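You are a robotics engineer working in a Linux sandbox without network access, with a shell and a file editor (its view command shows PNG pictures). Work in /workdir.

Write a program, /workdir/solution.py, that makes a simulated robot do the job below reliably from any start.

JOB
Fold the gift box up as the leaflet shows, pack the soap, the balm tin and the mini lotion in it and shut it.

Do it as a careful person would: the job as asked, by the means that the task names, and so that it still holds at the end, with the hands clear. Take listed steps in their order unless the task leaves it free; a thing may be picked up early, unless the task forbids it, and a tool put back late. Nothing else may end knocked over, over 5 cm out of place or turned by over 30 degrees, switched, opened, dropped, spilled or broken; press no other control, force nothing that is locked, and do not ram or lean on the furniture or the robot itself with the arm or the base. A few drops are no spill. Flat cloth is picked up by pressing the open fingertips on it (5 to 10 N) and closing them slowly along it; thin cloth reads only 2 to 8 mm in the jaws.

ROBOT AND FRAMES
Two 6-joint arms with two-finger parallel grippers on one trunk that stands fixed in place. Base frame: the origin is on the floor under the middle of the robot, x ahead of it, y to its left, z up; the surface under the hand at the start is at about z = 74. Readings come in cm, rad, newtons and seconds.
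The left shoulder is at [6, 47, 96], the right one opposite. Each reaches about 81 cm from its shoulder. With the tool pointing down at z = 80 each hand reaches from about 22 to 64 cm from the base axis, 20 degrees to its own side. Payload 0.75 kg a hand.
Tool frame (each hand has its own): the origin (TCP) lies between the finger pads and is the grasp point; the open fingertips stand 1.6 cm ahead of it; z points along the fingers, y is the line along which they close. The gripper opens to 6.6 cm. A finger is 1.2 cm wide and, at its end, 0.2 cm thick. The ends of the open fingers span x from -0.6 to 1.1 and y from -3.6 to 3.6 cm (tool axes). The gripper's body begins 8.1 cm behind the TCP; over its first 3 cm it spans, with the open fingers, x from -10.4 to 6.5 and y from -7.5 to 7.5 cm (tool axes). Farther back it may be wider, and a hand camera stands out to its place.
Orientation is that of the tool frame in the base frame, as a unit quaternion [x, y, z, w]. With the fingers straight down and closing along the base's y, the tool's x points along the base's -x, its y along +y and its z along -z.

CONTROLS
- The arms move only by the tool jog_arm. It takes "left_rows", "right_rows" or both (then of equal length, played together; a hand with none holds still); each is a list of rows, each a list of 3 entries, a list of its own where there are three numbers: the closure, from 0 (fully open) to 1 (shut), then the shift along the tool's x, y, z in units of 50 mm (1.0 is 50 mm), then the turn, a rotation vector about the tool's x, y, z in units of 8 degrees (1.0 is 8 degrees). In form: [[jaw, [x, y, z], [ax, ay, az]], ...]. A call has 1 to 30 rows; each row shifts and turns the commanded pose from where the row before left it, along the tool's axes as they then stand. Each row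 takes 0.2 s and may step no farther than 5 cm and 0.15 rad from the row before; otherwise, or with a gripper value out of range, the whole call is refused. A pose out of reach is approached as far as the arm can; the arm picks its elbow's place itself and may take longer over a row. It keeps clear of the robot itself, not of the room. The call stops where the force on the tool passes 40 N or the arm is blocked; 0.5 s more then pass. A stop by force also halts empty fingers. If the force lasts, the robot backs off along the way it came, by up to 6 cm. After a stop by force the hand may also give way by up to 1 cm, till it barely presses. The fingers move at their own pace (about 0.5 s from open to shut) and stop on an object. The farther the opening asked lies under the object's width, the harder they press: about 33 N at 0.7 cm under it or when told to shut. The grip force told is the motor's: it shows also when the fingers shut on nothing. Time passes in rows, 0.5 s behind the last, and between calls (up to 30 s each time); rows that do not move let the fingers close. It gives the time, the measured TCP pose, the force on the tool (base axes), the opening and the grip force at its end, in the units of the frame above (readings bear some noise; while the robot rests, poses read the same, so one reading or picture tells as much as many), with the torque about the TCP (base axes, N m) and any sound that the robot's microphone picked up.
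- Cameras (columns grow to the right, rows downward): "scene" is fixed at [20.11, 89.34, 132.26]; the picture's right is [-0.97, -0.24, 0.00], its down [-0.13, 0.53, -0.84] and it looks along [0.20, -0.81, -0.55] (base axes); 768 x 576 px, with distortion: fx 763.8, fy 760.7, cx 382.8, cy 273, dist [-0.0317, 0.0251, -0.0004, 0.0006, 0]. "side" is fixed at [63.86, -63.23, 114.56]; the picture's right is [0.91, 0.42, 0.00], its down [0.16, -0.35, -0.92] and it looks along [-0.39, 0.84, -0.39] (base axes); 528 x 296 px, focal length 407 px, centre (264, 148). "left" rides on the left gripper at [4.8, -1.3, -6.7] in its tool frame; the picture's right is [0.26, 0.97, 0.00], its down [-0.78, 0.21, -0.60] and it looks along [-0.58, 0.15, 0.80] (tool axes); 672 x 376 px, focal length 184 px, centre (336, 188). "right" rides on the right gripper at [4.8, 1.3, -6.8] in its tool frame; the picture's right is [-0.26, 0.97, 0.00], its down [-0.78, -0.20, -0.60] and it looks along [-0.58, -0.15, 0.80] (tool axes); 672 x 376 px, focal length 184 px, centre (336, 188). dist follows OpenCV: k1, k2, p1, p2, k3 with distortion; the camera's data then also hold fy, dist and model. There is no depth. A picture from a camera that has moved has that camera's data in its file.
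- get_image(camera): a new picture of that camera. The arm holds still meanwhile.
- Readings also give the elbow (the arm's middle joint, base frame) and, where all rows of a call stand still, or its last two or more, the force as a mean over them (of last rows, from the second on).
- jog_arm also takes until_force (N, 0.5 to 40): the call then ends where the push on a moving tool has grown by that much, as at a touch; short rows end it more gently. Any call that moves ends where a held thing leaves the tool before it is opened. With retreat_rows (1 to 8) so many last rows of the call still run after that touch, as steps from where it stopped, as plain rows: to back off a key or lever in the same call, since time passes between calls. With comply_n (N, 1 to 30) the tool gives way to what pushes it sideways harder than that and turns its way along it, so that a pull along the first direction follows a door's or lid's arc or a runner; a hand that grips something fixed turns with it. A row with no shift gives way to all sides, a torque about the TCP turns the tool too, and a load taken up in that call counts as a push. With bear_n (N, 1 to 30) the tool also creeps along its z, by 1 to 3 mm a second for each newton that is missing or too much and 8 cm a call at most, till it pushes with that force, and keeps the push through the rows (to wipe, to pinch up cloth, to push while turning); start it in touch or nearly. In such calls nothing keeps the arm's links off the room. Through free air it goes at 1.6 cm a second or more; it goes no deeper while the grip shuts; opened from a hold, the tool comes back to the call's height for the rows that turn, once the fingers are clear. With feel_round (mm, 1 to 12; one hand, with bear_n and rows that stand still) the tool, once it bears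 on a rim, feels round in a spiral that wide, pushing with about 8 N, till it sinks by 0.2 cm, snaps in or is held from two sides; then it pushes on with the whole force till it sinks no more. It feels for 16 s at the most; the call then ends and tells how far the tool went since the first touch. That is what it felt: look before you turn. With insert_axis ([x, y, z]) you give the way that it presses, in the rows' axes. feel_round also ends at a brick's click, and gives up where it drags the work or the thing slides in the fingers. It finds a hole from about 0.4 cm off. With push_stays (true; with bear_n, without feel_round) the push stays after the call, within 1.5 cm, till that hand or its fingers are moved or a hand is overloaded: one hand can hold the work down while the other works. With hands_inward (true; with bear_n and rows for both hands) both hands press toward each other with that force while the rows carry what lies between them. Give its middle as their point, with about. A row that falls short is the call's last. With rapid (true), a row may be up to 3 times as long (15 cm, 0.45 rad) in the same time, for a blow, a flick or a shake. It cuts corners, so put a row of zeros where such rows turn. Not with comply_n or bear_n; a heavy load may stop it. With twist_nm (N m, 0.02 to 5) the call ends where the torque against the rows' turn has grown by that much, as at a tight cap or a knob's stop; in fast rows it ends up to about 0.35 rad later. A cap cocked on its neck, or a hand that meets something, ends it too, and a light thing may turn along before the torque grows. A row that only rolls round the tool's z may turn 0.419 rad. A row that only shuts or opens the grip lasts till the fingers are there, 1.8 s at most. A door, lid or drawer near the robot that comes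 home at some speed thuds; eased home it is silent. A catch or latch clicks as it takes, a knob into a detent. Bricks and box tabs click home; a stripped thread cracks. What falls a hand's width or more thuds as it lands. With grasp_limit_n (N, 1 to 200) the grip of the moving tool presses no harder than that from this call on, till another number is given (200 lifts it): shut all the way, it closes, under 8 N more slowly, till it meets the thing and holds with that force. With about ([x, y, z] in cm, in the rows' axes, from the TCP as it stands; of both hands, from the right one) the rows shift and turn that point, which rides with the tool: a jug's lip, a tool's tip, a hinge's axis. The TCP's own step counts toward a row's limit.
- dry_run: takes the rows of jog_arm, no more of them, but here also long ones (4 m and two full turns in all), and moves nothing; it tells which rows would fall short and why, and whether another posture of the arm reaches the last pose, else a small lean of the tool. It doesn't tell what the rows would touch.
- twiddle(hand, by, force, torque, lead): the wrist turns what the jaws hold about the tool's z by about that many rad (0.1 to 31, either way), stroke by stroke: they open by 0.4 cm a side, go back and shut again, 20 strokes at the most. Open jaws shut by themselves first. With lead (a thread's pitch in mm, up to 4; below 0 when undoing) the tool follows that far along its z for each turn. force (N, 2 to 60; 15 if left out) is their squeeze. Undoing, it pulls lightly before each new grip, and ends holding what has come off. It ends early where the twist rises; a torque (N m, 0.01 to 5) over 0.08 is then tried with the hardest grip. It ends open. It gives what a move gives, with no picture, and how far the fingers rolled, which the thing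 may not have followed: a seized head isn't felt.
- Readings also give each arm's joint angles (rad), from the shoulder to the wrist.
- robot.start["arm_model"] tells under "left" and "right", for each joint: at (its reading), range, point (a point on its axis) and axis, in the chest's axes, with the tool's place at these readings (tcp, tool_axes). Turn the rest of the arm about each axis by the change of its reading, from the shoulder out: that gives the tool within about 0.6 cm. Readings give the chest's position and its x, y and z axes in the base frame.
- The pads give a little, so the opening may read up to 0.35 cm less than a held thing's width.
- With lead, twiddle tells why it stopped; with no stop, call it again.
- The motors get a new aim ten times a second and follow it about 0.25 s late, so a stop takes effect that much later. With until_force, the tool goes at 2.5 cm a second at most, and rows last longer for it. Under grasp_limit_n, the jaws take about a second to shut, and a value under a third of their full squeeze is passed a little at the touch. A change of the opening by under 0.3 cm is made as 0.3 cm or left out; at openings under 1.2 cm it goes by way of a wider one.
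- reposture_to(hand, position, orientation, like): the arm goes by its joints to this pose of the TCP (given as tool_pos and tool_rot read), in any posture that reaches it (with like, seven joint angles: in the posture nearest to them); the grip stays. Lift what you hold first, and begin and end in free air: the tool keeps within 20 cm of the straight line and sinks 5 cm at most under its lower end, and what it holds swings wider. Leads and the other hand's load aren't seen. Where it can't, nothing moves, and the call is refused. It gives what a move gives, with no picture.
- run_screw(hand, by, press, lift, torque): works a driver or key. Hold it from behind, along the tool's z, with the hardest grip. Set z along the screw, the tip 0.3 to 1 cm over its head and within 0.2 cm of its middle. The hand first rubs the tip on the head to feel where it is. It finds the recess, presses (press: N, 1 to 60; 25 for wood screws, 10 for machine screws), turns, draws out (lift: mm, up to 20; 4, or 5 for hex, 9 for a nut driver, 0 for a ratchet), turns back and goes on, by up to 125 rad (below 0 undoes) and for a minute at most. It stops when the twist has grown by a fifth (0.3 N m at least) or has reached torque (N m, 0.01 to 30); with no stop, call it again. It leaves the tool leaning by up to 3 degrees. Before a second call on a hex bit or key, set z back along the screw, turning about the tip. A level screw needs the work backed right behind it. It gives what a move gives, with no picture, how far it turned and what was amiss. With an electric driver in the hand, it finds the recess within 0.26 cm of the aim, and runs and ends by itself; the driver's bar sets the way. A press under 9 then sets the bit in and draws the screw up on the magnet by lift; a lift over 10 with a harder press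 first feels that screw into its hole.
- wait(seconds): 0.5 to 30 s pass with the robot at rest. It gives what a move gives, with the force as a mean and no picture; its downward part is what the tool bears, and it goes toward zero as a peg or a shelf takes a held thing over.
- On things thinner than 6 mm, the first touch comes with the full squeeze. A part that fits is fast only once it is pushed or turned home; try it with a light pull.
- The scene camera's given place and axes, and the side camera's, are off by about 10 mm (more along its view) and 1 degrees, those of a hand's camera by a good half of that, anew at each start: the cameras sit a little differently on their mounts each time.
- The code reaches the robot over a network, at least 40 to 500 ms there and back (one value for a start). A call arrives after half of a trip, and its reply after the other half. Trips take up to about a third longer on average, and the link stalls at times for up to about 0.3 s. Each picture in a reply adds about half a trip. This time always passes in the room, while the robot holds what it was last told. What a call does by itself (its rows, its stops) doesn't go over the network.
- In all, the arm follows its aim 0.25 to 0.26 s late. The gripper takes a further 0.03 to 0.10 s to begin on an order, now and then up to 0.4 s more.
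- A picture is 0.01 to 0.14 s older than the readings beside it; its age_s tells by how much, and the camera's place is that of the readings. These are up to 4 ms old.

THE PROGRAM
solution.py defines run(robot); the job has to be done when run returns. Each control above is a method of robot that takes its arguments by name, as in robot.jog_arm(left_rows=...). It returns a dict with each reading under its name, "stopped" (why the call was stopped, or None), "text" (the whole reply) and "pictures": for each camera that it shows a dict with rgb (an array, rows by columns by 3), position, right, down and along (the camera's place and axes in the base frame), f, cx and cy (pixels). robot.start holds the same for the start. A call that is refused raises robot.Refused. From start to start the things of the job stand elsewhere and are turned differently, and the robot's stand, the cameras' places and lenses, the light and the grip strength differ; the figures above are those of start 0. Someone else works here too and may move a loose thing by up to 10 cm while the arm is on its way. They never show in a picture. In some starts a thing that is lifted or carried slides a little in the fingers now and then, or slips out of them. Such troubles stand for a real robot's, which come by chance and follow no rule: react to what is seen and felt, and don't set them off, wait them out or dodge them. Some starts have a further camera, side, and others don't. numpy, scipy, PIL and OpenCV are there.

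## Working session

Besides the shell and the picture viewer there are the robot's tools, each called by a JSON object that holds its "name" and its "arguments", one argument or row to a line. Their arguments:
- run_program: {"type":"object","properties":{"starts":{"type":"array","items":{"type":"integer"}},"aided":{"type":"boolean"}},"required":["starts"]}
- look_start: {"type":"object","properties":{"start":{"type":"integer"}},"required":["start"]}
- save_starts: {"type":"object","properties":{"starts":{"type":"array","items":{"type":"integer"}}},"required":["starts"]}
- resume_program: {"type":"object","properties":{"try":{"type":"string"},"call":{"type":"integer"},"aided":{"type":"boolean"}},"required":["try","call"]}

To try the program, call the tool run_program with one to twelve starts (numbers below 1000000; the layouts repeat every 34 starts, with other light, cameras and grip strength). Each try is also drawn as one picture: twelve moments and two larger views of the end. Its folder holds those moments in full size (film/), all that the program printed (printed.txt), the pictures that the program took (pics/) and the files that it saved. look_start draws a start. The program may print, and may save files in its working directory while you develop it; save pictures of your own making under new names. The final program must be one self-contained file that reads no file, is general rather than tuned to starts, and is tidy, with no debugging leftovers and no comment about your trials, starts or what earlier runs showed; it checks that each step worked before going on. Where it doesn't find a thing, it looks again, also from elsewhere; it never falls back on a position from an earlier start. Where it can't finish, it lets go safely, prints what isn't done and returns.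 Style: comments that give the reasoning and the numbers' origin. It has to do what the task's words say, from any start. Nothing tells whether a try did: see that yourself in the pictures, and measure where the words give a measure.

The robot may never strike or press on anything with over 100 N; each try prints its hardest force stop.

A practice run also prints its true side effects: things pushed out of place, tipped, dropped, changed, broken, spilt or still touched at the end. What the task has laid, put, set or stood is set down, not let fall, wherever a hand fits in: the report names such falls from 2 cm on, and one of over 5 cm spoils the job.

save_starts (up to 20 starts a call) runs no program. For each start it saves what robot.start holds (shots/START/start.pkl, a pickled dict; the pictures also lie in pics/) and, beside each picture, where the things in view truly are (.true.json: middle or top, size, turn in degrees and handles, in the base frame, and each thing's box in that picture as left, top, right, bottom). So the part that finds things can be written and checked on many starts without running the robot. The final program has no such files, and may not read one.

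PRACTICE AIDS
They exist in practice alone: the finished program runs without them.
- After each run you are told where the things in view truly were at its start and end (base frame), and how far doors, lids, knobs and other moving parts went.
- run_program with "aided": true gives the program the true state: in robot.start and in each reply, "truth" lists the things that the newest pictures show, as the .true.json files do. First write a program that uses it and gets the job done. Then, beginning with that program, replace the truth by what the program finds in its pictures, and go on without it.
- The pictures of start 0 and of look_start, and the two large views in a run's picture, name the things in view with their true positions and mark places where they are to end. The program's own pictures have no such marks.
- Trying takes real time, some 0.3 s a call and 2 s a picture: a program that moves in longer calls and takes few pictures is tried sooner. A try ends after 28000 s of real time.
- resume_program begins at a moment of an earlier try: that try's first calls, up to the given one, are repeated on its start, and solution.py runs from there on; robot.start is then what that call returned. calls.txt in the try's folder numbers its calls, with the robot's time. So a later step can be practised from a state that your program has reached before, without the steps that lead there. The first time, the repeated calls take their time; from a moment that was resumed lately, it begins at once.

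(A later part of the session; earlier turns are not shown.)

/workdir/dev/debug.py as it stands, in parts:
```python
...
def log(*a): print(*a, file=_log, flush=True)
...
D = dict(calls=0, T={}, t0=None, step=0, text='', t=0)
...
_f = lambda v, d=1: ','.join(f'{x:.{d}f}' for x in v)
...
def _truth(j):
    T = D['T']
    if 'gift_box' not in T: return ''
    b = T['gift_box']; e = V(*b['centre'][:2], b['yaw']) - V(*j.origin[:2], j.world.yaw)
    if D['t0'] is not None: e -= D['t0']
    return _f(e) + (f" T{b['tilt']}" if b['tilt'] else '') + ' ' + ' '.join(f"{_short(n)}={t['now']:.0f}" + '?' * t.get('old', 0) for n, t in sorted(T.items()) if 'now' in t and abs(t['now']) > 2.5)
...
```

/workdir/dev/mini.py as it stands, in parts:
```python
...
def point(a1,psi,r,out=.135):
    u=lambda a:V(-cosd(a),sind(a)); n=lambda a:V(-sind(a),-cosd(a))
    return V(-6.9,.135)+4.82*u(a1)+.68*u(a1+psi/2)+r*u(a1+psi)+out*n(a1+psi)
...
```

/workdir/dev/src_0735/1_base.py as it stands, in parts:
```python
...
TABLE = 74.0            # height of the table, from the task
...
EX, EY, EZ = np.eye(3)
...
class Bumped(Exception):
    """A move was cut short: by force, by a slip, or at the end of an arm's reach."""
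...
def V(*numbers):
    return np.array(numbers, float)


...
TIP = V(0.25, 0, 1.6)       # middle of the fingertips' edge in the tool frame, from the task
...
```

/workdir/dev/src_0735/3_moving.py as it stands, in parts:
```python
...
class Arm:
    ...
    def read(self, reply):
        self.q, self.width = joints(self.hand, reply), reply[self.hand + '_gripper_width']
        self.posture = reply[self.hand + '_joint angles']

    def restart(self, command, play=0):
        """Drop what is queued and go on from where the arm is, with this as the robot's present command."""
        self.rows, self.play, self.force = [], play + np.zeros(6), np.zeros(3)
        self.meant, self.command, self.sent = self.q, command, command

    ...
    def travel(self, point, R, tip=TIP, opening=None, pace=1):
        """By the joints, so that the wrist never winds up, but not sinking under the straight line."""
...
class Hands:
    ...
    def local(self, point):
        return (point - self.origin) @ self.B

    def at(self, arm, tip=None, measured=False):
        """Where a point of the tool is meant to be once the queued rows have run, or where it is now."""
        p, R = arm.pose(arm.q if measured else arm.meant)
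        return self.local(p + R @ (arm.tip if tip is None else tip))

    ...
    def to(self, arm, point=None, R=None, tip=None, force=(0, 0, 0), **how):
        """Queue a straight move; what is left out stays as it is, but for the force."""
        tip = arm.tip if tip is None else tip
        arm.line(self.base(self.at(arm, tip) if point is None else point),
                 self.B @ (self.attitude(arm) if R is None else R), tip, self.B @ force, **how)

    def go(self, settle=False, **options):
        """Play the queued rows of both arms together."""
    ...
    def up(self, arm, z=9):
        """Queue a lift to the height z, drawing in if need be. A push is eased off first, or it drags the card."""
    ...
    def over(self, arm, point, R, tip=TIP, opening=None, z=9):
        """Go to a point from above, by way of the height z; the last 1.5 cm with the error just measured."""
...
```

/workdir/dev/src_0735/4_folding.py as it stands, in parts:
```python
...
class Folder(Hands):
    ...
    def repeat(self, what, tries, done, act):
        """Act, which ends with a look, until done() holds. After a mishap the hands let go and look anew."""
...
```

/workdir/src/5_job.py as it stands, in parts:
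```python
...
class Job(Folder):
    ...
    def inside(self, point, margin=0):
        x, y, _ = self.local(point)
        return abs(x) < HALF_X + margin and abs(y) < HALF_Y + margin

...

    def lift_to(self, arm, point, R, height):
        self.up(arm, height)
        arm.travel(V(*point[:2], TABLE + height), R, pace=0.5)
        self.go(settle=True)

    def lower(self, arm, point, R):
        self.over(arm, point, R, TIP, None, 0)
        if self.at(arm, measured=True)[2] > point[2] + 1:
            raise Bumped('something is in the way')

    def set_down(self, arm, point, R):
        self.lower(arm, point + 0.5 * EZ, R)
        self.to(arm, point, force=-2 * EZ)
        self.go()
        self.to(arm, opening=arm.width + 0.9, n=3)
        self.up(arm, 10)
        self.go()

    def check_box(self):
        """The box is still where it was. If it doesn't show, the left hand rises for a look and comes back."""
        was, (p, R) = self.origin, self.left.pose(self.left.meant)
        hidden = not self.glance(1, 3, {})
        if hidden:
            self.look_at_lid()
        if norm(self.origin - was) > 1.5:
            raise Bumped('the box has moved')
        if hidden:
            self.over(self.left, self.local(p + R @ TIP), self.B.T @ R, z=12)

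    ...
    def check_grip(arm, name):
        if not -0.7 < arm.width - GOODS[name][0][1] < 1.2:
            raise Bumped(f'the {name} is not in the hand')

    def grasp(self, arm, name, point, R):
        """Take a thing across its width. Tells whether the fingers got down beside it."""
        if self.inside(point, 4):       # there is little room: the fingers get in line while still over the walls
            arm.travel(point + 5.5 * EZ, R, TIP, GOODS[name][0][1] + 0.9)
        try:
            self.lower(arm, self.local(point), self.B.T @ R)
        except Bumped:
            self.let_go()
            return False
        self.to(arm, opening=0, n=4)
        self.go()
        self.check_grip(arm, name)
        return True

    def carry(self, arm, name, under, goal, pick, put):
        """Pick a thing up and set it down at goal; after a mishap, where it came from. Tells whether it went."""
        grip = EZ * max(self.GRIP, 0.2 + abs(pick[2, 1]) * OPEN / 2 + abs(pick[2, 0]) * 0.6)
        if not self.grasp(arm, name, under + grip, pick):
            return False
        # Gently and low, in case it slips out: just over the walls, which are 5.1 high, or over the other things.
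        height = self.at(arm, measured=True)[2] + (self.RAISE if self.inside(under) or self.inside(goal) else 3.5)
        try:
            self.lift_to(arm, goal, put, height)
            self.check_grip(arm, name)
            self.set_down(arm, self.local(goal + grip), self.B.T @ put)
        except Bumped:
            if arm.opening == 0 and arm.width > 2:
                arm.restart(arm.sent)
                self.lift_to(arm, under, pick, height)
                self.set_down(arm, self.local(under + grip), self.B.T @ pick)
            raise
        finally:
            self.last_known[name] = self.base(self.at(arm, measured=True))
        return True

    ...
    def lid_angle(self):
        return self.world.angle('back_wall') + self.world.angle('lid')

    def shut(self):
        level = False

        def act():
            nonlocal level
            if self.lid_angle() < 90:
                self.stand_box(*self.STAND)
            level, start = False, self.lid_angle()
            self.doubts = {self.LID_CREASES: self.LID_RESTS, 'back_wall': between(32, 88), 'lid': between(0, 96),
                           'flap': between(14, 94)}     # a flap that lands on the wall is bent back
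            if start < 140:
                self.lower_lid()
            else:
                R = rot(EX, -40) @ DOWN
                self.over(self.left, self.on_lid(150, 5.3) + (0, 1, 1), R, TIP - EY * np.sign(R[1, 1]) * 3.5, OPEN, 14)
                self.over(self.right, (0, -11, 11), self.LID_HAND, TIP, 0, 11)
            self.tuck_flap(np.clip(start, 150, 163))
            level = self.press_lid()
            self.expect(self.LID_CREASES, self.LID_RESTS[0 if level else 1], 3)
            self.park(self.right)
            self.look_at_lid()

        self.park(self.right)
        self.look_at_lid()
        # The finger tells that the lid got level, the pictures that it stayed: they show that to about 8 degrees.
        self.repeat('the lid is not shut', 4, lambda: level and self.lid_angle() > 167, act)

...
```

```bash
cd /workdir; python3 - <<'EOF'
s=open('src/5_job.py').read()
a=s.index("    def lift_to("); b=s.index("    def check_box(")
s=s[:a]+'''    def lower(self, arm, point, R):
        self.over(arm, self.local(point), self.B.T @ R, TIP, None, 0)
        if self.at(arm, measured=True)[2] > self.local(point)[2] + 1:
            raise Bumped('something is in the way')

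    def bring(self, arm, point, R, height):
        """Gently over at this height, and on down without a halt: a thing may slip out at any time."""
        self.up(arm, height)
        arm.travel(V(*point[:2], TABLE + height), R, pace=0.5)
        self.lower(arm, point + 0.5 * EZ, R)

    def set_down(self, arm, point):
        self.to(arm, self.local(point), force=-2 * EZ)
        self.go()
        self.to(arm, opening=arm.width + 0.9, n=3)
        self.up(arm, 10)
        self.go()

'''+s[b:]
s=s.replace("            self.lower(arm, self.local(point), self.B.T @ R)\n","            self.lower(arm, point, R)\n")
a=s.index("        # Gently and low, in case"); b=s.index("            raise\n        finally:")
s=s[:a]+'''        # As low as clears the walls, which are 5.1 high, or the other things; so a slip is only a short fall.
        height = self.at(arm, measured=True)[2] + (self.RAISE if self.inside(under) or self.inside(goal) else 3.8)
        try:
            self.bring(arm, goal + grip, put, height)
            self.check_grip(arm, name)
            self.set_down(arm, goal + grip)
        except Bumped:
            if arm.opening == 0 and arm.width > 2:
                arm.restart(arm.sent)
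                self.bring(arm, under + grip, pick, height)
                self.set_down(arm, under + grip)
'''+s[b:]
s=s.replace("""        # The finger tells that the lid got level, the pictures that it stayed: they show that to about 8 degrees.
        self.repeat('the lid is not shut', 4, lambda: level and self.lid_angle() > 167, act)""","""        # The finger tells that the lid got level, the pictures that it stayed: from above, only to about 15 degrees.
        self.repeat('the lid is not shut', 4, lambda: level and self.lid_angle() > 165, act)""")
open('src/5_job.py','w').write(s)
EOF
grep -n "lift_to\|\.lower(\|set_down(" src/*.py dev/debug.py dev/x_in.py dev/x_drop*.py 2>/dev/null
cat > dev/x_one.py <<'EOF'

Job.RAISE = 5.1
_br0 = Job.bring
def _br(s, arm, point, R, height):
    _br0(s, arm, point, R, height); log(f"#{D['calls']} BROUGHT h={height:.1f}", _f(s.at(arm, measured=True)), '|', _truth(s))
    if arm is s.left: D['n'] = D.get('n', 0) + 1; Job.RAISE = (5.1, 5.8, 5.25, 5.8, 4.9, 5.8)[min(D['n'], 5)]
Job.bring = _br
EOF
dev/mk runs/116_start275/w266.pkl stop=shut dev/x_one.py
```

```text
src/5_job.py:239:        self.lower(arm, point + 0.5 * EZ, R)
src/5_job.py:241:    def set_down(self, arm, point):
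src/5_job.py:269:            self.lower(arm, point, R)
src/5_job.py:288:            self.set_down(arm, goal + grip)
src/5_job.py:293:                self.set_down(arm, under + grip)
dev/x_in.py:4:_lt0 = Job.lift_to; _pg1 = Job.pack_good
dev/x_in.py:13:Job.lift_to, Job.pack_good = _lt, _pgd
dev/x_drop.py:5:_lt0 = Job.lift_to; _pg1 = Job.pack_good
dev/x_drop.py:15:Job.lift_to, Job.pack_good = _lt, _pgd
```

{"name": "resume_program", "arguments": {
  "try": "runs/116_start275",
  "call": 266,
  "aided": true
}}

```text
start 275: the program ran to its end; ended at 1068 s after 261 calls; force stops 0; side effects: none; picture: runs/120_start275/film.png
truly, at the start (base frame, cm): gift box middle [48.3, 24.7, 74.1], turned -3.0 degrees; soap middle [43.9, -4.1, 75.9], turned 8.0 degrees; gift box inside top [48.3, 24.9, 74.3], turned -3.0 degrees; balm tin middle [45.3, -12.8, 75.8], turned -8.0 degrees; mini lotion middle [44.6, -21.7, 75.9], turned 87.0 degrees; gift box left side middle [37.2, 25.2, 74.1], turned to 0.0 degrees (shut 90.0, open 0.0); gift box left back ear middle [37.7, 34.5, 74.1], turned to 0.0 degrees (shut 90.0, open 0.0); gift box back wall middle [48.7, 34.0, 74.1], turned to -0.0 degrees (shut 90.0, open 0.0); gift box left front ear middle [36.8, 15.7, 74.1], turned to -0.0 degrees (shut 90.0, open 0.0); gift box front wall middle [47.8, 15.4, 74.1], turned to -0.0 degrees (shut 90.0, open 0.0); gift box left lid wing middle [39.2, 43.6, 74.1], turned to 0.0 degrees (shut 90.0, open 0.0); gift box wall top middle [47.7, 12.6, 74.1], turned to -0.0 degrees (shut 90.0, open 0.0); gift box lid middle [49.1, 42.8, 74.1], turned to -0.0 degrees (shut 90.0, open 0.0); gift box inner wall middle [47.6, 10.0, 74.1], turned to 0.0 degrees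 (shut 90.0, open 0.0); gift box right side middle [59.3, 24.2, 74.1], turned to 0.0 degrees (shut 90.0, open 0.0); parts board middle [44.3, -12.9, 74.4], turned 2.0 degrees
truly, at the end (base frame, cm): gift box middle [38.5, 18.6, 74.1], turned 16.0 degrees; soap middle [36.1, 15.9, 75.4], turned 14.0 degrees; gift box inside top [38.5, 18.7, 74.3], turned 16.0 degrees; balm tin middle [43.2, 18.6, 75.3], turned 26.0 degrees; mini lotion middle [38.0, 22.2, 75.4], turned 106.0 degrees; gift box wall top middle [40.4, 12.2, 79.0], turned to 88.4 degrees (shut 90.0, open 0.0); gift box right back ear middle [42.4, 26.7, 76.6], turned to 86.5 degrees (shut 90.0, open 0.0); gift box left back ear middle [30.9, 23.3, 76.6], turned to 86.8 degrees (shut 90.0, open 0.0); gift box back wall middle [36.0, 27.0, 75.6], turned to 37.2 degrees (shut 90.0, open 0.0); gift box inner wall middle [40.3, 12.6, 76.6], turned to 90.8 degrees (shut 90.0, open 0.0); gift box right side middle [46.9, 21.0, 76.6], turned to 89.2 degrees (shut 90.0, open 0.0); gift box left side middle [30.2, 16.1, 76.6], turned to 89.7 degrees (shut 90.0, open 0.0); gift box front wall middle [40.5, 11.9, 76.6], turned to 89.4 degrees (shut 90.0, open 0.0); gift box lid middle [34.0, 33.9, 80.8], turned to -1.6 degrees (shut 90.0, open 0.0); gift box right front ear middle [45.9, 13.9, 76.6], turned to 89.6 degrees (shut 90.0, open 0.0); gift box left front ear middle [34.9, 10.6, 76.6], turned to 89.6 degrees (shut 90.0, open 0.0)
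truly, parts that move: gift box left side turns from 90 (shut) to 0 (open) degrees: 0 at the start, 0 to 89.7 on the way, 89.7 at the end; gift box left back ear turns from 90 (shut) to 0 (open) degrees: 0 at the start, 0 to 87.1 on the way, 86.8 at the end; gift box back wall turns from 90 (shut) to 0 (open) degrees: -0 at the start, -0 to 40.3 on the way, 37.2 at the end; gift box left front ear turns from 90 (shut) to 0 (open) degrees: -0 at the start, -0 to 89.6 on the way, 89.6 at the end; gift box front wall turns from 90 (shut) to 0 (open) degrees: -0 at the start, -0 to 90.1 on the way, 89.4 at the end; gift box left lid wing turns from 90 (shut) to 0 (open) degrees: 0 at the start, 0 to 85.4 on the way, 85.3 at the end; gift box wall top turns from 90 (shut) to 0 (open) degrees: -0 at the start, -0 to 90.1 on the way, 88.4 at the end; gift box lid turns from 90 (shut) to 0 (open) degrees: -0 at the start, -1.7 to 0.3 on the way, -1.6 at the end
finished
```

```bash
cd /workdir; dev/pl runs/120_start275 | grep -v "FIND\|BODY"
```

```text
== #266 t=644 pack
-- #266 t=644 pack soap
-- #266 t=644 try: the box does not stay in place
#267 slide<act2 r -3.8,-7.1,2.5 e 0.7,-0.3,0.8 F -3,-6,6 w0.85 g31 | 0.6,-0.9,0.0  
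#268 act2<stand_box r -7.5,-6.3,9.1 e -0.0,0.4,0.1 F 1,2,-2 w2.55 | -0.0,-1.2,-1.0  
#271 LOOK LSLSLS at 39.0,16.6,13.2 fw=90 wt=88 iw=92 bw=37 l=5 f=56 fs=89 ffe=90 fbe=87 gw=85 ns=89 nfe=90 nbe=88 nw=86 OFF l+5 | -0.0,-0.3,0.8
#286 grasp<carry r -0.3,-21.9,1.2 e -0.0,-0.1,-0.3 F 1,1,3 w4.70 | -0.0,-0.3,0.8  
#288 BROUGHT h=5.0 -8.6,-12.6,0.9 | -0.0,-0.3,0.8
#289 set_down<carry r -8.0,-12.4,0.7 e 0.0,0.2,0.1 F -1,-1,3 w4.70 | -0.0,-0.3,0.8  
#290 set_down<carry r -7.7,-12.5,9.9 e 0.3,0.1,-0.1 F 0,0,-2 w5.62 | -0.0,-0.3,0.8  
#300 grasp<carry l -8.0,-12.4,0.4 e 0.0,0.1,-0.3 F 2,0,5 w4.74 | -0.0,-0.2,-0.2  
#301 over<lower l -3.5,-3.5,4.8 e -0.3,-2.2,1.8 F -2,-6,22 w4.70 | 0.2,7.0,0.8   BUMPED the left hand is held up
#303 BROUGHT h=5.5 -8.3,-12.5,1.0 | 0.2,7.1,-0.2
#304 set_down<carry l -8.2,-12.4,0.5 e -0.2,0.1,-0.2 F -2,3,3 w4.74 | 0.2,7.1,-0.2  
#305 set_down<carry l -8.1,-12.7,9.7 e -0.0,-0.1,-0.3 F 0,-0,-1 w5.62 | 0.2,7.1,-0.2  
#327 LOOK l!s!l!s!l!s!l!s!l!s!l!s!LSLSLS at 39.3,23.8,13.0 fw=90 wt=88 iw=92 bw=39 f=58 fs=89 ffe=90 fbe=88 gw=85 ns=89 nfe=90 nbe=88 nw=86  | -0.1,-0
-- #327 t=726 try: the box does not stay in place
#331 pinch<act2 l -9.1,-0.8,2.9 e -0.2,0.2,-0.2 F -1,1,1 w0.18 | -0.3,-0.2,-0.0  
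#332 slide<act2 l -8.9,-1.0,3.2 e -0.0,-0.0,0.1 F -1,4,0 w0.18 | -0.2,-0.4,0.0  
#333 act2<stand_box l -8.9,-0.0,9.1 e -0.0,0.1,0.1 F 1,0,-1 w2.55 | -0.1,-0.4,0.0  
#336 LOOK LSLSLS at 38.9,17.3,14.5 fw=90 wt=88 iw=92 bw=38 f=56 fs=89 ffe=90 fbe=87 gw=85 ns=89 nfe=90 nbe=88 nw=86  | -0.0,-0.2,0.5
#357 grasp<carry l -8.5,-12.9,0.7 e 0.1,0.1,-0.2 F 0,1,3 w4.74 | -0.0,-0.1,0.5  
#359 BROUGHT h=6.5 -3.1,-1.2,1.6 | -0.0,-0.1,0.5
#360 set_down<carry l -3.1,-1.2,1.0 e 0.1,0.1,0.0 F -1,1,4 w4.74 | -0.0,-0.1,0.5  
#361 set_down<carry l -3.4,-1.3,10.2 e -0.1,0.0,0.2 F -0,0,-3 w5.62 | -0.0,-0.1,0.5  
-- #364 t=797 pack tin
#379 grasp<carry r -1.9,-31.3,1.5 e -0.0,-0.0,0.0 F -2,-0,5 w4.74 | -0.1,-0.1,0.5  
#381 BROUGHT h=5.3 -8.1,-12.5,1.1 | -0.1,-0.1,0.5
#382 set_down<carry r -8.3,-12.7,0.7 e 0.0,-0.2,-0.0 F 4,3,2 w4.74 | -0.1,-0.1,0.5  
#383 set_down<carry r -8.5,-12.7,10.4 e -0.1,-0.2,0.4 F -0,-0,-2 w5.62 | -0.1,-0.1,0.5  
#393 grasp<carry l -8.3,-12.9,0.8 e -0.1,-0.2,0.1 F 0,-1,8 w4.74 | -0.0,-0.1,0.5  
#394 over<lower l 4.6,-2.8,5.1 e 0.2,-1.4,2.2 F -3,-2,24 w4.70 | -0.5,6.6,10.5   BUMPED the left hand is held up
#396 BROUGHT h=6.0 -8.1,-12.5,1.2 | -0.6,6.7,10.5
#397 set_down<carry l -8.2,-12.5,0.7 e 0.0,0.1,-0.0 F -2,7,8 w4.70 | -0.6,6.7,10.5  
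#398 set_down<carry l -8.3,-12.6,9.3 e -0.1,0.1,-0.7 F 0,-1,-3 w5.59 | -0.6,6.7,10.5  
#421 LOOK l!s!l!s!l!s!l!s!l!s!l!s!LSLSLS at 38.4,24.1,24.7 fw=90 wt=88 iw=92 bw=37 f=59 fs=89 ffe=90 fbe=88 gw=85 ns=89 nfe=90 nbe=88 nw=85  | -0.1,-0
-- #421 t=876 try: the box does not stay in place
#425 pinch<act2 l -8.9,-1.0,3.0 e -0.0,-0.0,-0.1 F 1,-1,1 w0.18 | -0.2,-0.3,0.3  
#426 slide<act2 l -9.1,-0.8,3.0 e -0.2,0.2,-0.1 F -1,3,1 w0.18 | -0.4,0.0,1.0  
#427 act2<stand_box l -9.0,-0.2,9.1 e -0.2,-0.1,0.1 F -0,-1,-2 w2.55 | -0.4,-0.1,1.0  
#430 LOOK LSLSLS at 38.6,17.7,15.1 fw=90 wt=88 iw=92 bw=37 f=58 fs=89 ffe=90 fbe=88 gw=85 ns=89 nfe=90 nbe=88 nw=85  | 0.0,-0.3,0.9
#451 grasp<carry l -8.2,-12.7,0.8 e 0.0,0.2,-0.2 F -1,2,3 w4.74 | 0.1,-0.2,1.0  
#452 over<lower l -2.9,-9.4,6.4 e -7.4,-8.0,3.5 F -0,-1,0 w0.00 | 0.1,-0.2,1.0 stopped in row 9 (left hand): the held thing left the tool; the command
#461 LOOK LSLSLS at 38.6,17.7,15.2 fw=90 wt=88 iw=92 bw=37 f=58 fs=89 ffe=90 fbe=88 gw=85 ns=89 nfe=90 nbe=88 nw=85  | 0.0,-0.3,0.8
#479 CHECK Sl!Sl!Sl!
#482 grasp<carry l -8.7,-13.8,0.9 e 0.0,0.1,-0.1 F -1,2,3 w4.66 | -0.0,-0.2,0.8  
#484 BROUGHT h=6.7 4.6,-1.2,1.5 | -0.0,-0.2,0.8
#485 set_down<carry l 4.6,-1.2,1.3 e 0.2,0.1,0.3 F 0,0,15 w4.66 | -0.0,-0.2,0.8  
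#486 set_down<carry l 4.2,-1.2,9.8 e -0.2,0.1,-0.2 F -1,-0,-2 w5.59 | -0.0,-0.2,0.8  
#488 CHECK SLSLSl!
-- #489 t=1012 pack lotion
#504 grasp<carry r -5.1,-40.3,1.2 e -0.1,-0.3,-0.3 F -1,-0,0 w3.59 | 0.0,-0.2,1.0  
#506 BROUGHT h=5.0 -1.6,-13.0,1.3 | 0.0,-0.2,1.0
#507 set_down<carry r -1.5,-12.9,0.6 e 0.0,0.3,-0.0 F -0,-0,1 w3.59 | 0.0,-0.2,1.0  
#508 set_down<carry r -1.3,-12.8,10.2 e 0.2,0.4,0.2 F -0,1,-2 w4.48 | 0.0,-0.2,1.0  
#518 grasp<carry l -1.6,-12.9,0.5 e 0.1,0.3,-0.2 F -1,3,3 w3.59 | -0.0,-0.3,0.8  
#520 BROUGHT h=5.4 0.6,3.5,1.8 | -0.1,0.0,0.8
#521 set_down<carry l 0.7,3.9,1.0 e 0.2,0.2,0.0 F 0,2,5 w3.59 | -0.1,0.0,0.8  
#522 set_down<carry l 0.6,3.7,9.7 e 0.2,0.0,-0.3 F 1,0,-3 w4.51 | -0.1,0.0,0.8  
#526 pack<run l 0.2,2.1,13.7 e 0.2,0.1,-0.3 F 1,0,-1 | -0.1,-0.2,0.1  
FINISHED t=1068 -0.1,-0.2,0.1 bw=37 fbe=86 ffe=90 fs=89 gw=86? f=58? fw=89 iw=91 nbe=87 nfe=90 ns=90 nw=85? wt=88
```

```bash
cd /workdir; sed -i '/^    RAISE = 5.8$/d; s/(self.RAISE if self.inside/(5.8 if self.inside/' src/5_job.py; sed -n 226,312p src/5_job.py; cp -r src dev/src_0810; dev/mk
```

```text
            self.last_known[name] = found[0]
        return found

    def lower(self, arm, point, R):
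        self.over(arm, self.local(point), self.B.T @ R, TIP, None, 0)
        if self.at(arm, measured=True)[2] > self.local(point)[2] + 1:
            raise Bumped('something is in the way')

    def bring(self, arm, point, R, height):
        """Gently over at this height, and on down without a halt: a thing may slip out at any time."""
        self.up(arm, height)
        arm.travel(V(*point[:2], TABLE + height), R, pace=0.5)
        self.lower(arm, point + 0.5 * EZ, R)

    def set_down(self, arm, point):
        self.to(arm, self.local(point), force=-2 * EZ)
        self.go()
        self.to(arm, opening=arm.width + 0.9, n=3)
        self.up(arm, 10)
        self.go()

    def check_box(self):
        """The box is still where it was. If it doesn't show, the left hand rises for a look and comes back."""
        was, (p, R) = self.origin, self.left.pose(self.left.meant)
        hidden = not self.glance(1, 3, {})
        if hidden:
            self.look_at_lid()
        if norm(self.origin - was) > 1.5:
            raise Bumped('the box has moved')
        if hidden:
            self.over(self.left, self.local(p + R @ TIP), self.B.T @ R, z=12)

    @staticmethod
    def check_grip(arm, name):
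        if not -0.7 < arm.width - GOODS[name][0][1] < 1.2:
            raise Bumped(f'the {name} is not in the hand')

    def grasp(self, arm, name, point, R):
        """Take a thing across its width. Tells whether the fingers got down beside it."""
        if self.inside(point, 4):       # there is little room: the fingers get in line while still over the walls
            arm.travel(point + 5.5 * EZ, R, TIP, GOODS[name][0][1] + 0.9)
        try:
            self.lower(arm, point, R)
        except Bumped:
            self.let_go()
            return False
        self.to(arm, opening=0, n=4)
        self.go()
        self.check_grip(arm, name)
        return True

    def carry(self, arm, name, under, goal, pick, put):
        """Pick a thing up and set it down at goal; after a mishap, where it came from. Tells whether it went."""
        grip = EZ * max(self.GRIP, 0.2 + abs(pick[2, 1]) * OPEN / 2 + abs(pick[2, 0]) * 0.6)
        if not self.grasp(arm, name, under + grip, pick):
            return False
        # As low as clears the walls, which are 5.1 high, or the other things; so a slip is only a short fall.
        height = self.at(arm, measured=True)[2] + (5.8 if self.inside(under) or self.inside(goal) else 3.8)
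        try:
            self.bring(arm, goal + grip, put, height)
            self.check_grip(arm, name)
            self.set_down(arm, goal + grip)
        except Bumped:
            if arm.opening == 0 and arm.width > 2:
                arm.restart(arm.sent)
                self.bring(arm, under + grip, pick, height)
                self.set_down(arm, under + grip)
            raise
        finally:
            self.last_known[name] = self.base(self.at(arm, measured=True))
        return True

    def move_good(self, arm, name, cam, under, yaw, goal, pick, put):
        """Carry a thing by its freest grip, and see where it then lies. If the fingers find no room, push it along."""
        holds = [hold for hold in self.holds(name, under, pick) if arm.reaches(*hold)] or [(under, pick)]
        point, pick = min(holds, key=lambda hold: self.crowding(cam, name, *hold))
        if arm is self.left:
            self.check_box()
        if not self.carry(arm, name, point, goal + put @ pick.T @ (point - under), pick, put):
            self.shove(name, under + EZ * GOODS[name][0][2] / 2, rz(yaw), 0)
            return None
        if arm is self.left:
            self.check_box()
        return self.spot(self.picture(arm.hand), name, goal)

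    def advance(self, name, found):
        """Bring a thing one stage on. Gives where it is then seen, and whether it was set down in the box.
```

{"name": "run_program", "arguments": {
  "starts": [282,283,284,285,286,287,288,289,290,291,292,293],
  "aided": true
}}

```text
start 282: the program ran to its end; ended at 981 s after 413 calls; force stops 1, the hardest at 40 N; side effects: none; picture: runs/121_start282/film.png
truly, at the start (base frame, cm): gift box middle [36.1, 21.7, 74.1], turned -6.0 degrees; soap middle [36.7, -15.7, 75.9], turned 135.0 degrees; gift box inside top [36.1, 21.8, 74.3], turned -6.0 degrees; balm tin middle [43.0, -9.5, 75.8], turned 119.0 degrees; mini lotion middle [50.5, -4.8, 75.9], turned -146.0 degrees; parts board middle [43.6, -10.2, 74.4], turned 129.0 degrees; gift box inner wall middle [34.6, 7.0, 74.1], turned to 0.0 degrees (shut 90.0, open 0.0); gift box wall top middle [34.9, 9.6, 74.1], turned to -0.0 degrees (shut 90.0, open 0.0); gift box left front ear middle [24.1, 13.3, 74.1], turned to -0.0 degrees (shut 90.0, open 0.0); gift box front wall middle [35.2, 12.4, 74.1], turned to -0.0 degrees (shut 90.0, open 0.0); gift box back wall middle [36.9, 30.9, 74.1], turned to -0.0 degrees (shut 90.0, open 0.0); gift box left side middle [25.0, 22.7, 74.1], turned to 0.0 degrees (shut 90.0, open 0.0); gift box left back ear middle [25.9, 31.9, 74.1], turned to 0.0 degrees (shut 90.0, open 0.0); gift box right side middle [47.1, 20.6, 74.1], turned to 0.0 degrees (shut 90.0, open 0.0); gift box right front ear middle [46.1, 11.1, 74.1], turned to -0.0 degrees (shut 90.0, open 0.0); gift box right back ear middle [47.9, 29.8, 74.1], turned to 0.0 degrees (shut 90.0, open 0.0)
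truly, at the end (base frame, cm): gift box middle [39.3, 17.3, 74.1], turned 14.0 degrees; soap middle [36.7, 15.0, 75.4], turned -169.0 degrees; gift box inside top [39.3, 17.4, 74.3], turned 14.0 degrees; balm tin middle [44.1, 17.3, 75.3], turned -154.0 degrees; mini lotion middle [39.0, 21.2, 75.4], turned -76.0 degrees; gift box back wall middle [37.6, 24.1, 76.6], turned to 87.6 degrees (shut 90.0, open 0.0); gift box left back ear middle [31.9, 22.2, 76.6], turned to 89.6 degrees (shut 90.0, open 0.0); gift box right back ear middle [43.5, 25.1, 76.6], turned to 89.6 degrees (shut 90.0, open 0.0); parts board middle [43.6, -10.2, 74.4], turned 129.0 degrees; gift box lid middle [39.1, 17.9, 78.9], turned to 93.2 degrees (shut 90.0, open 0.0); gift box left lid wing middle [31.2, 15.7, 77.1], turned to 87.7 degrees (shut 90.0, open 0.0); gift box right lid wing middle [47.2, 19.7, 77.1], turned to 87.7 degrees (shut 90.0, open 0.0); gift box left side middle [30.9, 15.1, 76.6], turned to 89.3 degrees (shut 90.0, open 0.0); gift box right side middle [47.7, 19.4, 76.6], turned to 89.3 degrees (shut 90.0, open 0.0); gift box wall top middle [40.9, 10.8, 79.0], turned to 88.3 degrees (shut 90.0, open 0.0); gift box lid flap middle [40.7, 11.6, 76.8], turned to 86.5 degrees (shut 90.0, open 0.0)
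truly, parts that move: gift box inner wall turns from 90 (shut) to 0 (open) degrees: 0 at the start, 0 to 108.2 on the way, 90.8 at the end; gift box wall top turns from 90 (shut) to 0 (open) degrees: -0 at the start, -0.2 to 97.6 on the way, 88.3 at the end; gift box left front ear turns from 90 (shut) to 0 (open) degrees: -0 at the start, -13.5 to 150.4 on the way, 89.6 at the end; gift box front wall turns from 90 (shut) to 0 (open) degrees: -0 at the start, -1.8 to 90.5 on the way, 89.4 at the end; gift box back wall turns from 90 (shut) to 0 (open) degrees: -0 at the start, -1.3 to 90.5 on the way, 87.6 at the end; gift box left side turns from 90 (shut) to 0 (open) degrees: 0 at the start, 0 to 141 on the way, 89.3 at the end; gift box left back ear turns from 90 (shut) to 0 (open) degrees: 0 at the start, -13.5 to 149.2 on the way, 89.6 at the end; gift box right side turns from 90 (shut) to 0 (open) degrees: 0 at the start, 0 to 141.9 on the way, 89.3 at the end
finished

start 283: the program ran to its end; ended at 1003 s after 432 calls; force stops 0; side effects: none; picture: runs/121_start283/film.png
truly, at the start (base frame, cm): gift box middle [38.3, 6.4, 74.1], turned -17.0 degrees; soap middle [53.2, -14.2, 75.9], turned -57.0 degrees; gift box inside top [38.4, 6.5, 74.3], turned -17.0 degrees; balm tin middle [45.8, -19.1, 75.8], turned -73.0 degrees; mini lotion middle [37.5, -22.1, 75.9], turned 22.0 degrees; gift box left side middle [27.7, 9.6, 74.1], turned to -0.0 degrees (shut 90.0, open 0.0); gift box back wall middle [41.0, 15.3, 74.1], turned to -0.0 degrees (shut 90.0, open 0.0); gift box front wall middle [35.6, -2.6, 74.1], turned to -0.0 degrees (shut 90.0, open 0.0); gift box left back ear middle [30.4, 18.4, 74.1], turned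 to 0.0 degrees (shut 90.0, open 0.0); gift box left front ear middle [25.0, 0.5, 74.1], turned to -0.0 degrees (shut 90.0, open 0.0); gift box wall top middle [34.9, -5.2, 74.1], turned to -0.0 degrees (shut 90.0, open 0.0); gift box right side middle [48.9, 3.2, 74.1], turned to 0.0 degrees (shut 90.0, open 0.0); gift box inner wall middle [34.1, -7.8, 74.1], turned to 0.0 degrees (shut 90.0, open 0.0); gift box right back ear middle [51.6, 12.0, 74.1], turned to 0.0 degrees (shut 90.0, open 0.0); gift box right front ear middle [46.2, -5.9, 74.1], turned to -0.0 degrees (shut 90.0, open 0.0); gift box lid middle [43.6, 23.7, 74.1], turned to 0.0 degrees (shut 90.0, open 0.0)
truly, at the end (base frame, cm): gift box middle [39.9, 16.6, 74.1], turned 15.0 degrees; soap middle [37.0, 14.1, 75.4], turned 12.0 degrees; gift box inside top [39.9, 16.8, 74.3], turned 15.0 degrees; balm tin middle [44.7, 16.5, 75.3], turned 25.0 degrees; mini lotion middle [39.2, 20.4, 75.4], turned 106.0 degrees; parts board middle [45.3, -18.2, 74.4], turned -63.0 degrees; gift box back wall middle [38.1, 23.4, 76.6], turned to 87.5 degrees (shut 90.0, open 0.0); gift box left back ear middle [32.4, 21.5, 76.6], turned to 89.6 degrees (shut 90.0, open 0.0); gift box right back ear middle [44.0, 24.5, 76.6], turned to 89.6 degrees (shut 90.0, open 0.0); gift box lid middle [39.7, 17.3, 78.9], turned to 92.6 degrees (shut 90.0, open 0.0); gift box left lid wing middle [31.8, 14.9, 77.1], turned to 87.7 degrees (shut 90.0, open 0.0); gift box right lid wing middle [47.8, 19.2, 77.1], turned to 87.7 degrees (shut 90.0, open 0.0); gift box left side middle [31.5, 14.4, 76.6], turned to 89.2 degrees (shut 90.0, open 0.0); gift box right side middle [48.3, 18.9, 76.6], turned to 89.2 degrees (shut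 90.0, open 0.0); gift box wall top middle [41.6, 10.3, 79.0], turned to 87.9 degrees (shut 90.0, open 0.0); gift box lid flap middle [41.4, 11.1, 77.0], turned to 87.0 degrees (shut 90.0, open 0.0)
truly, parts that move: gift box left side turns from 90 (shut) to 0 (open) degrees: -0 at the start, -0 to 144 on the way, 89.2 at the end; gift box back wall turns from 90 (shut) to 0 (open) degrees: -0 at the start, -1.3 to 90.5 on the way, 87.5 at the end; gift box front wall turns from 90 (shut) to 0 (open) degrees: -0 at the start, -5.1 to 90.6 on the way, 89.4 at the end; gift box left back ear turns from 90 (shut) to 0 (open) degrees: 0 at the start, -22.1 to 151.2 on the way, 89.6 at the end; gift box left front ear turns from 90 (shut) to 0 (open) degrees: -0 at the start, -22.2 to 149.5 on the way, 89.6 at the end; gift box wall top turns from 90 (shut) to 0 (open) degrees: -0 at the start, -0.2 to 97.4 on the way, 87.9 at the end; gift box right side turns from 90 (shut) to 0 (open) degrees: 0 at the start, 0 to 140.8 on the way, 89.2 at the end; gift box inner wall turns from 90 (shut) to 0 (open) degrees: 0 at the start, 0 to 110.1 on the way, 91.2 at the end
finished

start 284: the program ran to its end; ended at 816 s after 392 calls; force stops 0; side effects: none; picture: runs/121_start284/film.png
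truly, at the start (base frame, cm): gift box middle [33.9, 14.7, 74.1], turned -8.0 degrees; soap middle [51.9, -15.5, 75.9], turned -61.0 degrees; gift box inside top [33.9, 14.9, 74.3], turned -8.0 degrees; balm tin middle [44.2, -19.8, 75.8], turned -77.0 degrees; mini lotion middle [35.7, -22.3, 75.9], turned 18.0 degrees; parts board middle [43.8, -18.9, 74.4], turned -67.0 degrees; gift box right side middle [44.9, 13.3, 74.1], turned to 0.0 degrees (shut 90.0, open 0.0); gift box back wall middle [35.1, 23.9, 74.1], turned to -0.0 degrees (shut 90.0, open 0.0); gift box right back ear middle [46.1, 22.4, 74.1], turned to 0.0 degrees (shut 90.0, open 0.0); gift box front wall middle [32.7, 5.4, 74.1], turned to -0.0 degrees (shut 90.0, open 0.0); gift box right front ear middle [43.6, 3.8, 74.1], turned to -0.0 degrees (shut 90.0, open 0.0); gift box left side middle [22.9, 16.1, 74.1], turned to 0.0 degrees (shut 90.0, open 0.0); gift box wall top middle [32.3, 2.7, 74.1], turned to -0.0 degrees (shut 90.0, open 0.0); gift box lid middle [36.3, 32.7, 74.1], turned to -0.0 degrees (shut 90.0, open 0.0); gift box left back ear middle [24.2, 25.3, 74.1], turned to 0.0 degrees (shut 90.0, open 0.0); gift box inner wall middle [32.0, 0.1, 74.1], turned to 0.0 degrees (shut 90.0, open 0.0)
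truly, at the end (base frame, cm): gift box middle [39.4, 16.8, 74.1], turned 14.0 degrees; soap middle [36.4, 14.5, 75.4], turned 11.0 degrees; gift box inside top [39.3, 17.0, 74.3], turned 14.0 degrees; balm tin middle [43.9, 16.7, 75.3], turned 21.0 degrees; mini lotion middle [38.9, 20.8, 75.4], turned 105.0 degrees; parts board middle [43.8, -18.9, 74.4], turned -67.0 degrees; gift box back wall middle [37.6, 23.6, 76.6], turned to 87.4 degrees (shut 90.0, open 0.0); gift box left back ear middle [31.9, 21.7, 76.6], turned to 89.4 degrees (shut 90.0, open 0.0); gift box right back ear middle [43.5, 24.7, 76.6], turned to 89.4 degrees (shut 90.0, open 0.0); gift box lid middle [39.2, 17.5, 79.0], turned to 92.6 degrees (shut 90.0, open 0.0); gift box left lid wing middle [31.3, 15.1, 77.2], turned to 87.7 degrees (shut 90.0, open 0.0); gift box right lid wing middle [47.3, 19.3, 77.2], turned to 87.7 degrees (shut 90.0, open 0.0); gift box left side middle [31.0, 14.6, 76.6], turned to 89.2 degrees (shut 90.0, open 0.0); gift box right side middle [47.8, 19.0, 76.6], turned to 89.2 degrees (shut 90.0, open 0.0); gift box wall top middle [41.0, 10.4, 79.0], turned to 87.8 degrees (shut 90.0, open 0.0); gift box lid flap middle [40.8, 11.2, 77.0], turned to 87.0 degrees (shut 90.0, open 0.0)
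truly, parts that move: gift box right side turns from 90 (shut) to 0 (open) degrees: 0 at the start, 0 to 143.1 on the way, 89.2 at the end; gift box back wall turns from 90 (shut) to 0 (open) degrees: -0 at the start, -1.3 to 90.5 on the way, 87.4 at the end; gift box right back ear turns from 90 (shut) to 0 (open) degrees: 0 at the start, -19.7 to 151.3 on the way, 89.4 at the end; gift box front wall turns from 90 (shut) to 0 (open) degrees: -0 at the start, -1.3 to 90.6 on the way, 89.4 at the end; gift box right front ear turns from 90 (shut) to 0 (open) degrees: -0 at the start, -19.8 to 149.4 on the way, 89.6 at the end; gift box left side turns from 90 (shut) to 0 (open) degrees: 0 at the start, 0 to 141 on the way, 89.2 at the end; gift box wall top turns from 90 (shut) to 0 (open) degrees: -0 at the start, -0.3 to 97.3 on the way, 87.8 at the end; gift box lid turns from 90 (shut) to 0 (open) degrees: -0 at the start, -1.3 to 92.6 on the way, 92.6 at the end
finished

start 285: the program ran to its end; ended at 900 s after 404 calls; force stops 0; side effects: none; picture: runs/121_start285/film.png
truly, at the start (base frame, cm): gift box middle [36.6, 3.8, 74.1], turned 28.0 degrees; soap middle [35.6, -29.6, 75.9], turned 105.0 degrees; gift box inside top [36.5, 3.9, 74.3], turned 28.0 degrees; balm tin middle [44.1, -27.2, 75.8], turned 89.0 degrees; mini lotion middle [52.9, -26.8, 75.9], turned -176.0 degrees; gift box left side middle [26.8, -1.5, 74.1], turned to 0.0 degrees (shut 90.0, open 0.0); gift box left front ear middle [31.4, -9.8, 74.1], turned to -0.0 degrees (shut 90.0, open 0.0); gift box left back ear middle [22.5, 6.7, 74.1], turned to 0.0 degrees (shut 90.0, open 0.0); gift box front wall middle [41.0, -4.4, 74.1], turned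 to -0.0 degrees (shut 90.0, open 0.0); gift box back wall middle [32.2, 12.0, 74.1], turned to -0.0 degrees (shut 90.0, open 0.0); gift box wall top middle [42.3, -6.8, 74.1], turned to -0.0 degrees (shut 90.0, open 0.0); gift box inner wall middle [43.6, -9.2, 74.1], turned to -0.0 degrees (shut 90.0, open 0.0); gift box left lid wing middle [19.0, 15.3, 74.1], turned to 0.0 degrees (shut 90.0, open 0.0); gift box right side middle [46.3, 9.0, 74.1], turned to -0.0 degrees (shut 90.0, open 0.0); gift box lid middle [28.0, 19.7, 74.1], turned to -0.0 degrees (shut 90.0, open 0.0); parts board middle [44.2, -28.2, 74.4], turned 99.0 degrees
truly, at the end (base frame, cm): gift box middle [39.2, 17.4, 74.1], turned 15.0 degrees; soap middle [36.6, 15.1, 75.4], turned -166.0 degrees; gift box inside top [39.1, 17.6, 74.3], turned 15.0 degrees; balm tin middle [43.8, 17.2, 75.3], turned -164.0 degrees; mini lotion middle [39.2, 21.6, 75.4], turned -75.0 degrees; parts board middle [44.2, -28.2, 74.4], turned 99.0 degrees; gift box back wall middle [37.4, 24.2, 76.6], turned to 87.4 degrees (shut 90.0, open 0.0); gift box left back ear middle [31.7, 22.2, 76.6], turned to 89.4 degrees (shut 90.0, open 0.0); gift box right back ear middle [43.3, 25.3, 76.6], turned to 89.4 degrees (shut 90.0, open 0.0); gift box lid middle [39.0, 18.1, 79.0], turned to 92.6 degrees (shut 90.0, open 0.0); gift box left lid wing middle [31.1, 15.7, 77.2], turned to 87.7 degrees (shut 90.0, open 0.0); gift box right lid wing middle [47.1, 19.9, 77.2], turned to 87.7 degrees (shut 90.0, open 0.0); gift box left side middle [30.8, 15.2, 76.6], turned to 89.2 degrees (shut 90.0, open 0.0); gift box right side middle [47.6, 19.6, 76.6], turned to 89.2 degrees (shut 90.0, open 0.0); gift box wall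 top middle [40.9, 11.0, 79.0], turned to 87.0 degrees (shut 90.0, open 0.0); gift box lid flap middle [40.7, 11.8, 77.0], turned to 87.0 degrees (shut 90.0, open 0.0)
truly, parts that move: gift box left side turns from 90 (shut) to 0 (open) degrees: 0 at the start, 0 to 143.1 on the way, 89.2 at the end; gift box left front ear turns from 90 (shut) to 0 (open) degrees: -0 at the start, -19.7 to 150.7 on the way, 89.6 at the end; gift box left back ear turns from 90 (shut) to 0 (open) degrees: 0 at the start, -19.7 to 148.7 on the way, 89.4 at the end; gift box front wall turns from 90 (shut) to 0 (open) degrees: -0 at the start, -1.1 to 90.6 on the way, 89.4 at the end; gift box back wall turns from 90 (shut) to 0 (open) degrees: -0 at the start, -1.4 to 90.5 on the way, 87.4 at the end; gift box wall top turns from 90 (shut) to 0 (open) degrees: -0 at the start, -0.2 to 97.2 on the way, 87 at the end; gift box inner wall turns from 90 (shut) to 0 (open) degrees: -0 at the start, -0 to 109 on the way, 92.2 at the end; gift box left lid wing turns from 90 (shut) to 0 (open) degrees: 0 at the start, 0 to 143.9 on the way, 87.7 at the end
finished

start 286: the program ran to its end; ended at 904 s after 431 calls; force stops 0; side effects: none; picture: runs/121_start286/film.png
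truly, at the start (base frame, cm): gift box middle [34.3, 4.9, 74.1], turned -6.0 degrees; soap middle [46.5, -30.7, 75.9], turned -118.0 degrees; gift box inside top [34.3, 5.0, 74.3], turned -6.0 degrees; balm tin middle [38.7, -26.5, 75.8], turned -134.0 degrees; mini lotion middle [32.0, -20.7, 75.9], turned -39.0 degrees; gift box front wall middle [33.2, -4.4, 74.1], turned to -0.0 degrees (shut 90.0, open 0.0); gift box wall top middle [32.9, -7.1, 74.1], turned to -0.0 degrees (shut 90.0, open 0.0); gift box inner wall middle [32.6, -9.8, 74.1], turned to 0.0 degrees (shut 90.0, open 0.0); gift box right side middle [45.3, 3.6, 74.1], turned to 0.0 degrees (shut 90.0, open 0.0); gift box right front ear middle [44.2, -5.8, 74.1], turned to -0.0 degrees (shut 90.0, open 0.0); gift box left side middle [23.3, 6.1, 74.1], turned to 0.0 degrees (shut 90.0, open 0.0); gift box left front ear middle [22.2, -3.3, 74.1], turned to -0.0 degrees (shut 90.0, open 0.0); gift box back wall middle [35.3, 14.1, 74.1], turned to -0.0 degrees (shut 90.0, open 0.0); parts board middle [39.3, -25.7, 74.4], turned -124.0 degrees; gift box right back ear middle [46.3, 12.8, 74.1], turned to 0.0 degrees (shut 90.0, open 0.0); gift box left back ear middle [24.4, 15.3, 74.1], turned to 0.0 degrees (shut 90.0, open 0.0)
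truly, at the end (base frame, cm): gift box middle [39.2, 16.7, 74.1], turned 13.0 degrees; soap middle [36.7, 14.1, 75.4], turned 11.0 degrees; gift box inside top [39.2, 16.9, 74.3], turned 13.0 degrees; balm tin middle [44.4, 16.3, 75.3], turned -35.0 degrees; mini lotion middle [38.7, 20.3, 75.4], turned 104.0 degrees; parts board middle [39.3, -25.7, 74.4], turned -124.0 degrees; gift box back wall middle [37.6, 23.5, 76.6], turned to 87.3 degrees (shut 90.0, open 0.0); gift box left back ear middle [31.8, 21.7, 76.6], turned to 89.4 degrees (shut 90.0, open 0.0); gift box right back ear middle [43.5, 24.5, 76.6], turned to 89.4 degrees (shut 90.0, open 0.0); gift box lid middle [39.0, 17.4, 79.0], turned to 92.5 degrees (shut 90.0, open 0.0); gift box left lid wing middle [31.1, 15.2, 77.2], turned to 87.7 degrees (shut 90.0, open 0.0); gift box right lid wing middle [47.1, 19.0, 77.2], turned to 87.7 degrees (shut 90.0, open 0.0); gift box left side middle [30.8, 14.7, 76.6], turned to 89.2 degrees (shut 90.0, open 0.0); gift box right side middle [47.6, 18.7, 76.6], turned to 89.2 degrees (shut 90.0, open 0.0); gift box wall top middle [40.7, 10.3, 79.0], turned to 88.9 degrees (shut 90.0, open 0.0); gift box lid flap middle [40.5, 11.1, 77.0], turned to 87.1 degrees (shut 90.0, open 0.0)
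truly, parts that move: gift box front wall turns from 90 (shut) to 0 (open) degrees: -0 at the start, -0.8 to 90.6 on the way, 89.4 at the end; gift box wall top turns from 90 (shut) to 0 (open) degrees: -0 at the start, -0.3 to 97.7 on the way, 88.9 at the end; gift box inner wall turns from 90 (shut) to 0 (open) degrees: 0 at the start, 0 to 108.7 on the way, 90.2 at the end; gift box right side turns from 90 (shut) to 0 (open) degrees: 0 at the start, 0 to 144 on the way, 89.2 at the end; gift box right front ear turns from 90 (shut) to 0 (open) degrees: -0 at the start, -22.2 to 149.5 on the way, 89.6 at the end; gift box left side turns from 90 (shut) to 0 (open) degrees: 0 at the start, 0 to 143.4 on the way, 89.2 at the end; gift box left front ear turns from 90 (shut) to 0 (open) degrees: -0 at the start, -20.5 to 149.7 on the way, 89.6 at the end; gift box back wall turns from 90 (shut) to 0 (open) degrees: -0 at the start, -1.3 to 90.5 on the way, 87.3 at the end
finished

start 287: the program ran to its end; ended at 963 s after 452 calls; force stops 0; side effects: none; picture: runs/121_start287/film.png
truly, at the start (base frame, cm): gift box middle [36.4, 10.1, 74.1], turned -20.0 degrees; soap middle [33.8, -16.1, 75.9], turned 14.0 degrees; gift box inside top [36.5, 10.3, 74.3], turned -20.0 degrees; balm tin middle [35.9, -24.7, 75.8], turned -2.0 degrees; mini lotion middle [36.1, -33.5, 75.9], turned 93.0 degrees; parts board middle [34.9, -24.8, 74.4], turned 8.0 degrees; gift box left front ear middle [22.8, 5.1, 74.1], turned to -0.0 degrees (shut 90.0, open 0.0); gift box front wall middle [33.2, 1.4, 74.1], turned to -0.0 degrees (shut 90.0, open 0.0); gift box wall top middle [32.2, -1.2, 74.1], turned to -0.0 degrees (shut 90.0, open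 0.0); gift box left side middle [26.1, 14.0, 74.1], turned to 0.0 degrees (shut 90.0, open 0.0); gift box inner wall middle [31.3, -3.7, 74.1], turned to 0.0 degrees (shut 90.0, open 0.0); gift box left back ear middle [29.3, 22.6, 74.1], turned to 0.0 degrees (shut 90.0, open 0.0); gift box back wall middle [39.7, 18.8, 74.1], turned to -0.0 degrees (shut 90.0, open 0.0); gift box right front ear middle [43.5, -2.7, 74.1], turned to -0.0 degrees (shut 90.0, open 0.0); gift box right side middle [46.8, 6.2, 74.1], turned to 0.0 degrees (shut 90.0, open 0.0); gift box right back ear middle [50.0, 14.9, 74.1], turned to 0.0 degrees (shut 90.0, open 0.0)
truly, at the end (base frame, cm): gift box middle [39.3, 16.9, 74.1], turned 14.0 degrees; soap middle [36.9, 15.2, 75.4], turned 14.0 degrees; gift box inside top [39.3, 17.0, 74.3], turned 14.0 degrees; balm tin middle [44.1, 16.8, 75.3], turned 95.0 degrees; mini lotion middle [39.0, 21.1, 75.4], turned -79.0 degrees; parts board middle [34.9, -24.8, 74.4], turned 8.0 degrees; gift box back wall middle [37.6, 23.7, 76.6], turned to 87.4 degrees (shut 90.0, open 0.0); gift box left back ear middle [31.9, 21.8, 76.6], turned to 89.5 degrees (shut 90.0, open 0.0); gift box right back ear middle [43.5, 24.7, 76.6], turned to 89.5 degrees (shut 90.0, open 0.0); gift box lid middle [39.1, 17.5, 78.9], turned to 93.0 degrees (shut 90.0, open 0.0); gift box left lid wing middle [31.2, 15.3, 77.1], turned to 87.7 degrees (shut 90.0, open 0.0); gift box right lid wing middle [47.2, 19.3, 77.1], turned to 87.7 degrees (shut 90.0, open 0.0); gift box left side middle [30.9, 14.8, 76.6], turned to 89.3 degrees (shut 90.0, open 0.0); gift box right side middle [47.7, 18.9, 76.6], turned to 89.3 degrees (shut 90.0, open 0.0); gift box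 wall top middle [40.9, 10.4, 79.0], turned to 87.8 degrees (shut 90.0, open 0.0); gift box lid flap middle [40.7, 11.2, 76.9], turned to 86.6 degrees (shut 90.0, open 0.0)
truly, parts that move: gift box left front ear turns from 90 (shut) to 0 (open) degrees: -0 at the start, -17 to 150.7 on the way, 89.6 at the end; gift box front wall turns from 90 (shut) to 0 (open) degrees: -0 at the start, -2.6 to 90.6 on the way, 89.4 at the end; gift box wall top turns from 90 (shut) to 0 (open) degrees: -0 at the start, -0.2 to 97.4 on the way, 87.8 at the end; gift box left side turns from 90 (shut) to 0 (open) degrees: 0 at the start, 0 to 142.1 on the way, 89.3 at the end; gift box inner wall turns from 90 (shut) to 0 (open) degrees: 0 at the start, 0 to 110 on the way, 91.3 at the end; gift box left back ear turns from 90 (shut) to 0 (open) degrees: 0 at the start, -17 to 149.5 on the way, 89.5 at the end; gift box back wall turns from 90 (shut) to 0 (open) degrees: -0 at the start, -1.3 to 90.5 on the way, 87.4 at the end; gift box right front ear turns from 90 (shut) to 0 (open) degrees: -0 at the start, -18.5 to 149.8 on the way, 89.6 at the end
finished

start 288: the program ran to its end; ended at 850 s after 386 calls; force stops 0; side effects: none; picture: runs/121_start288/film.png
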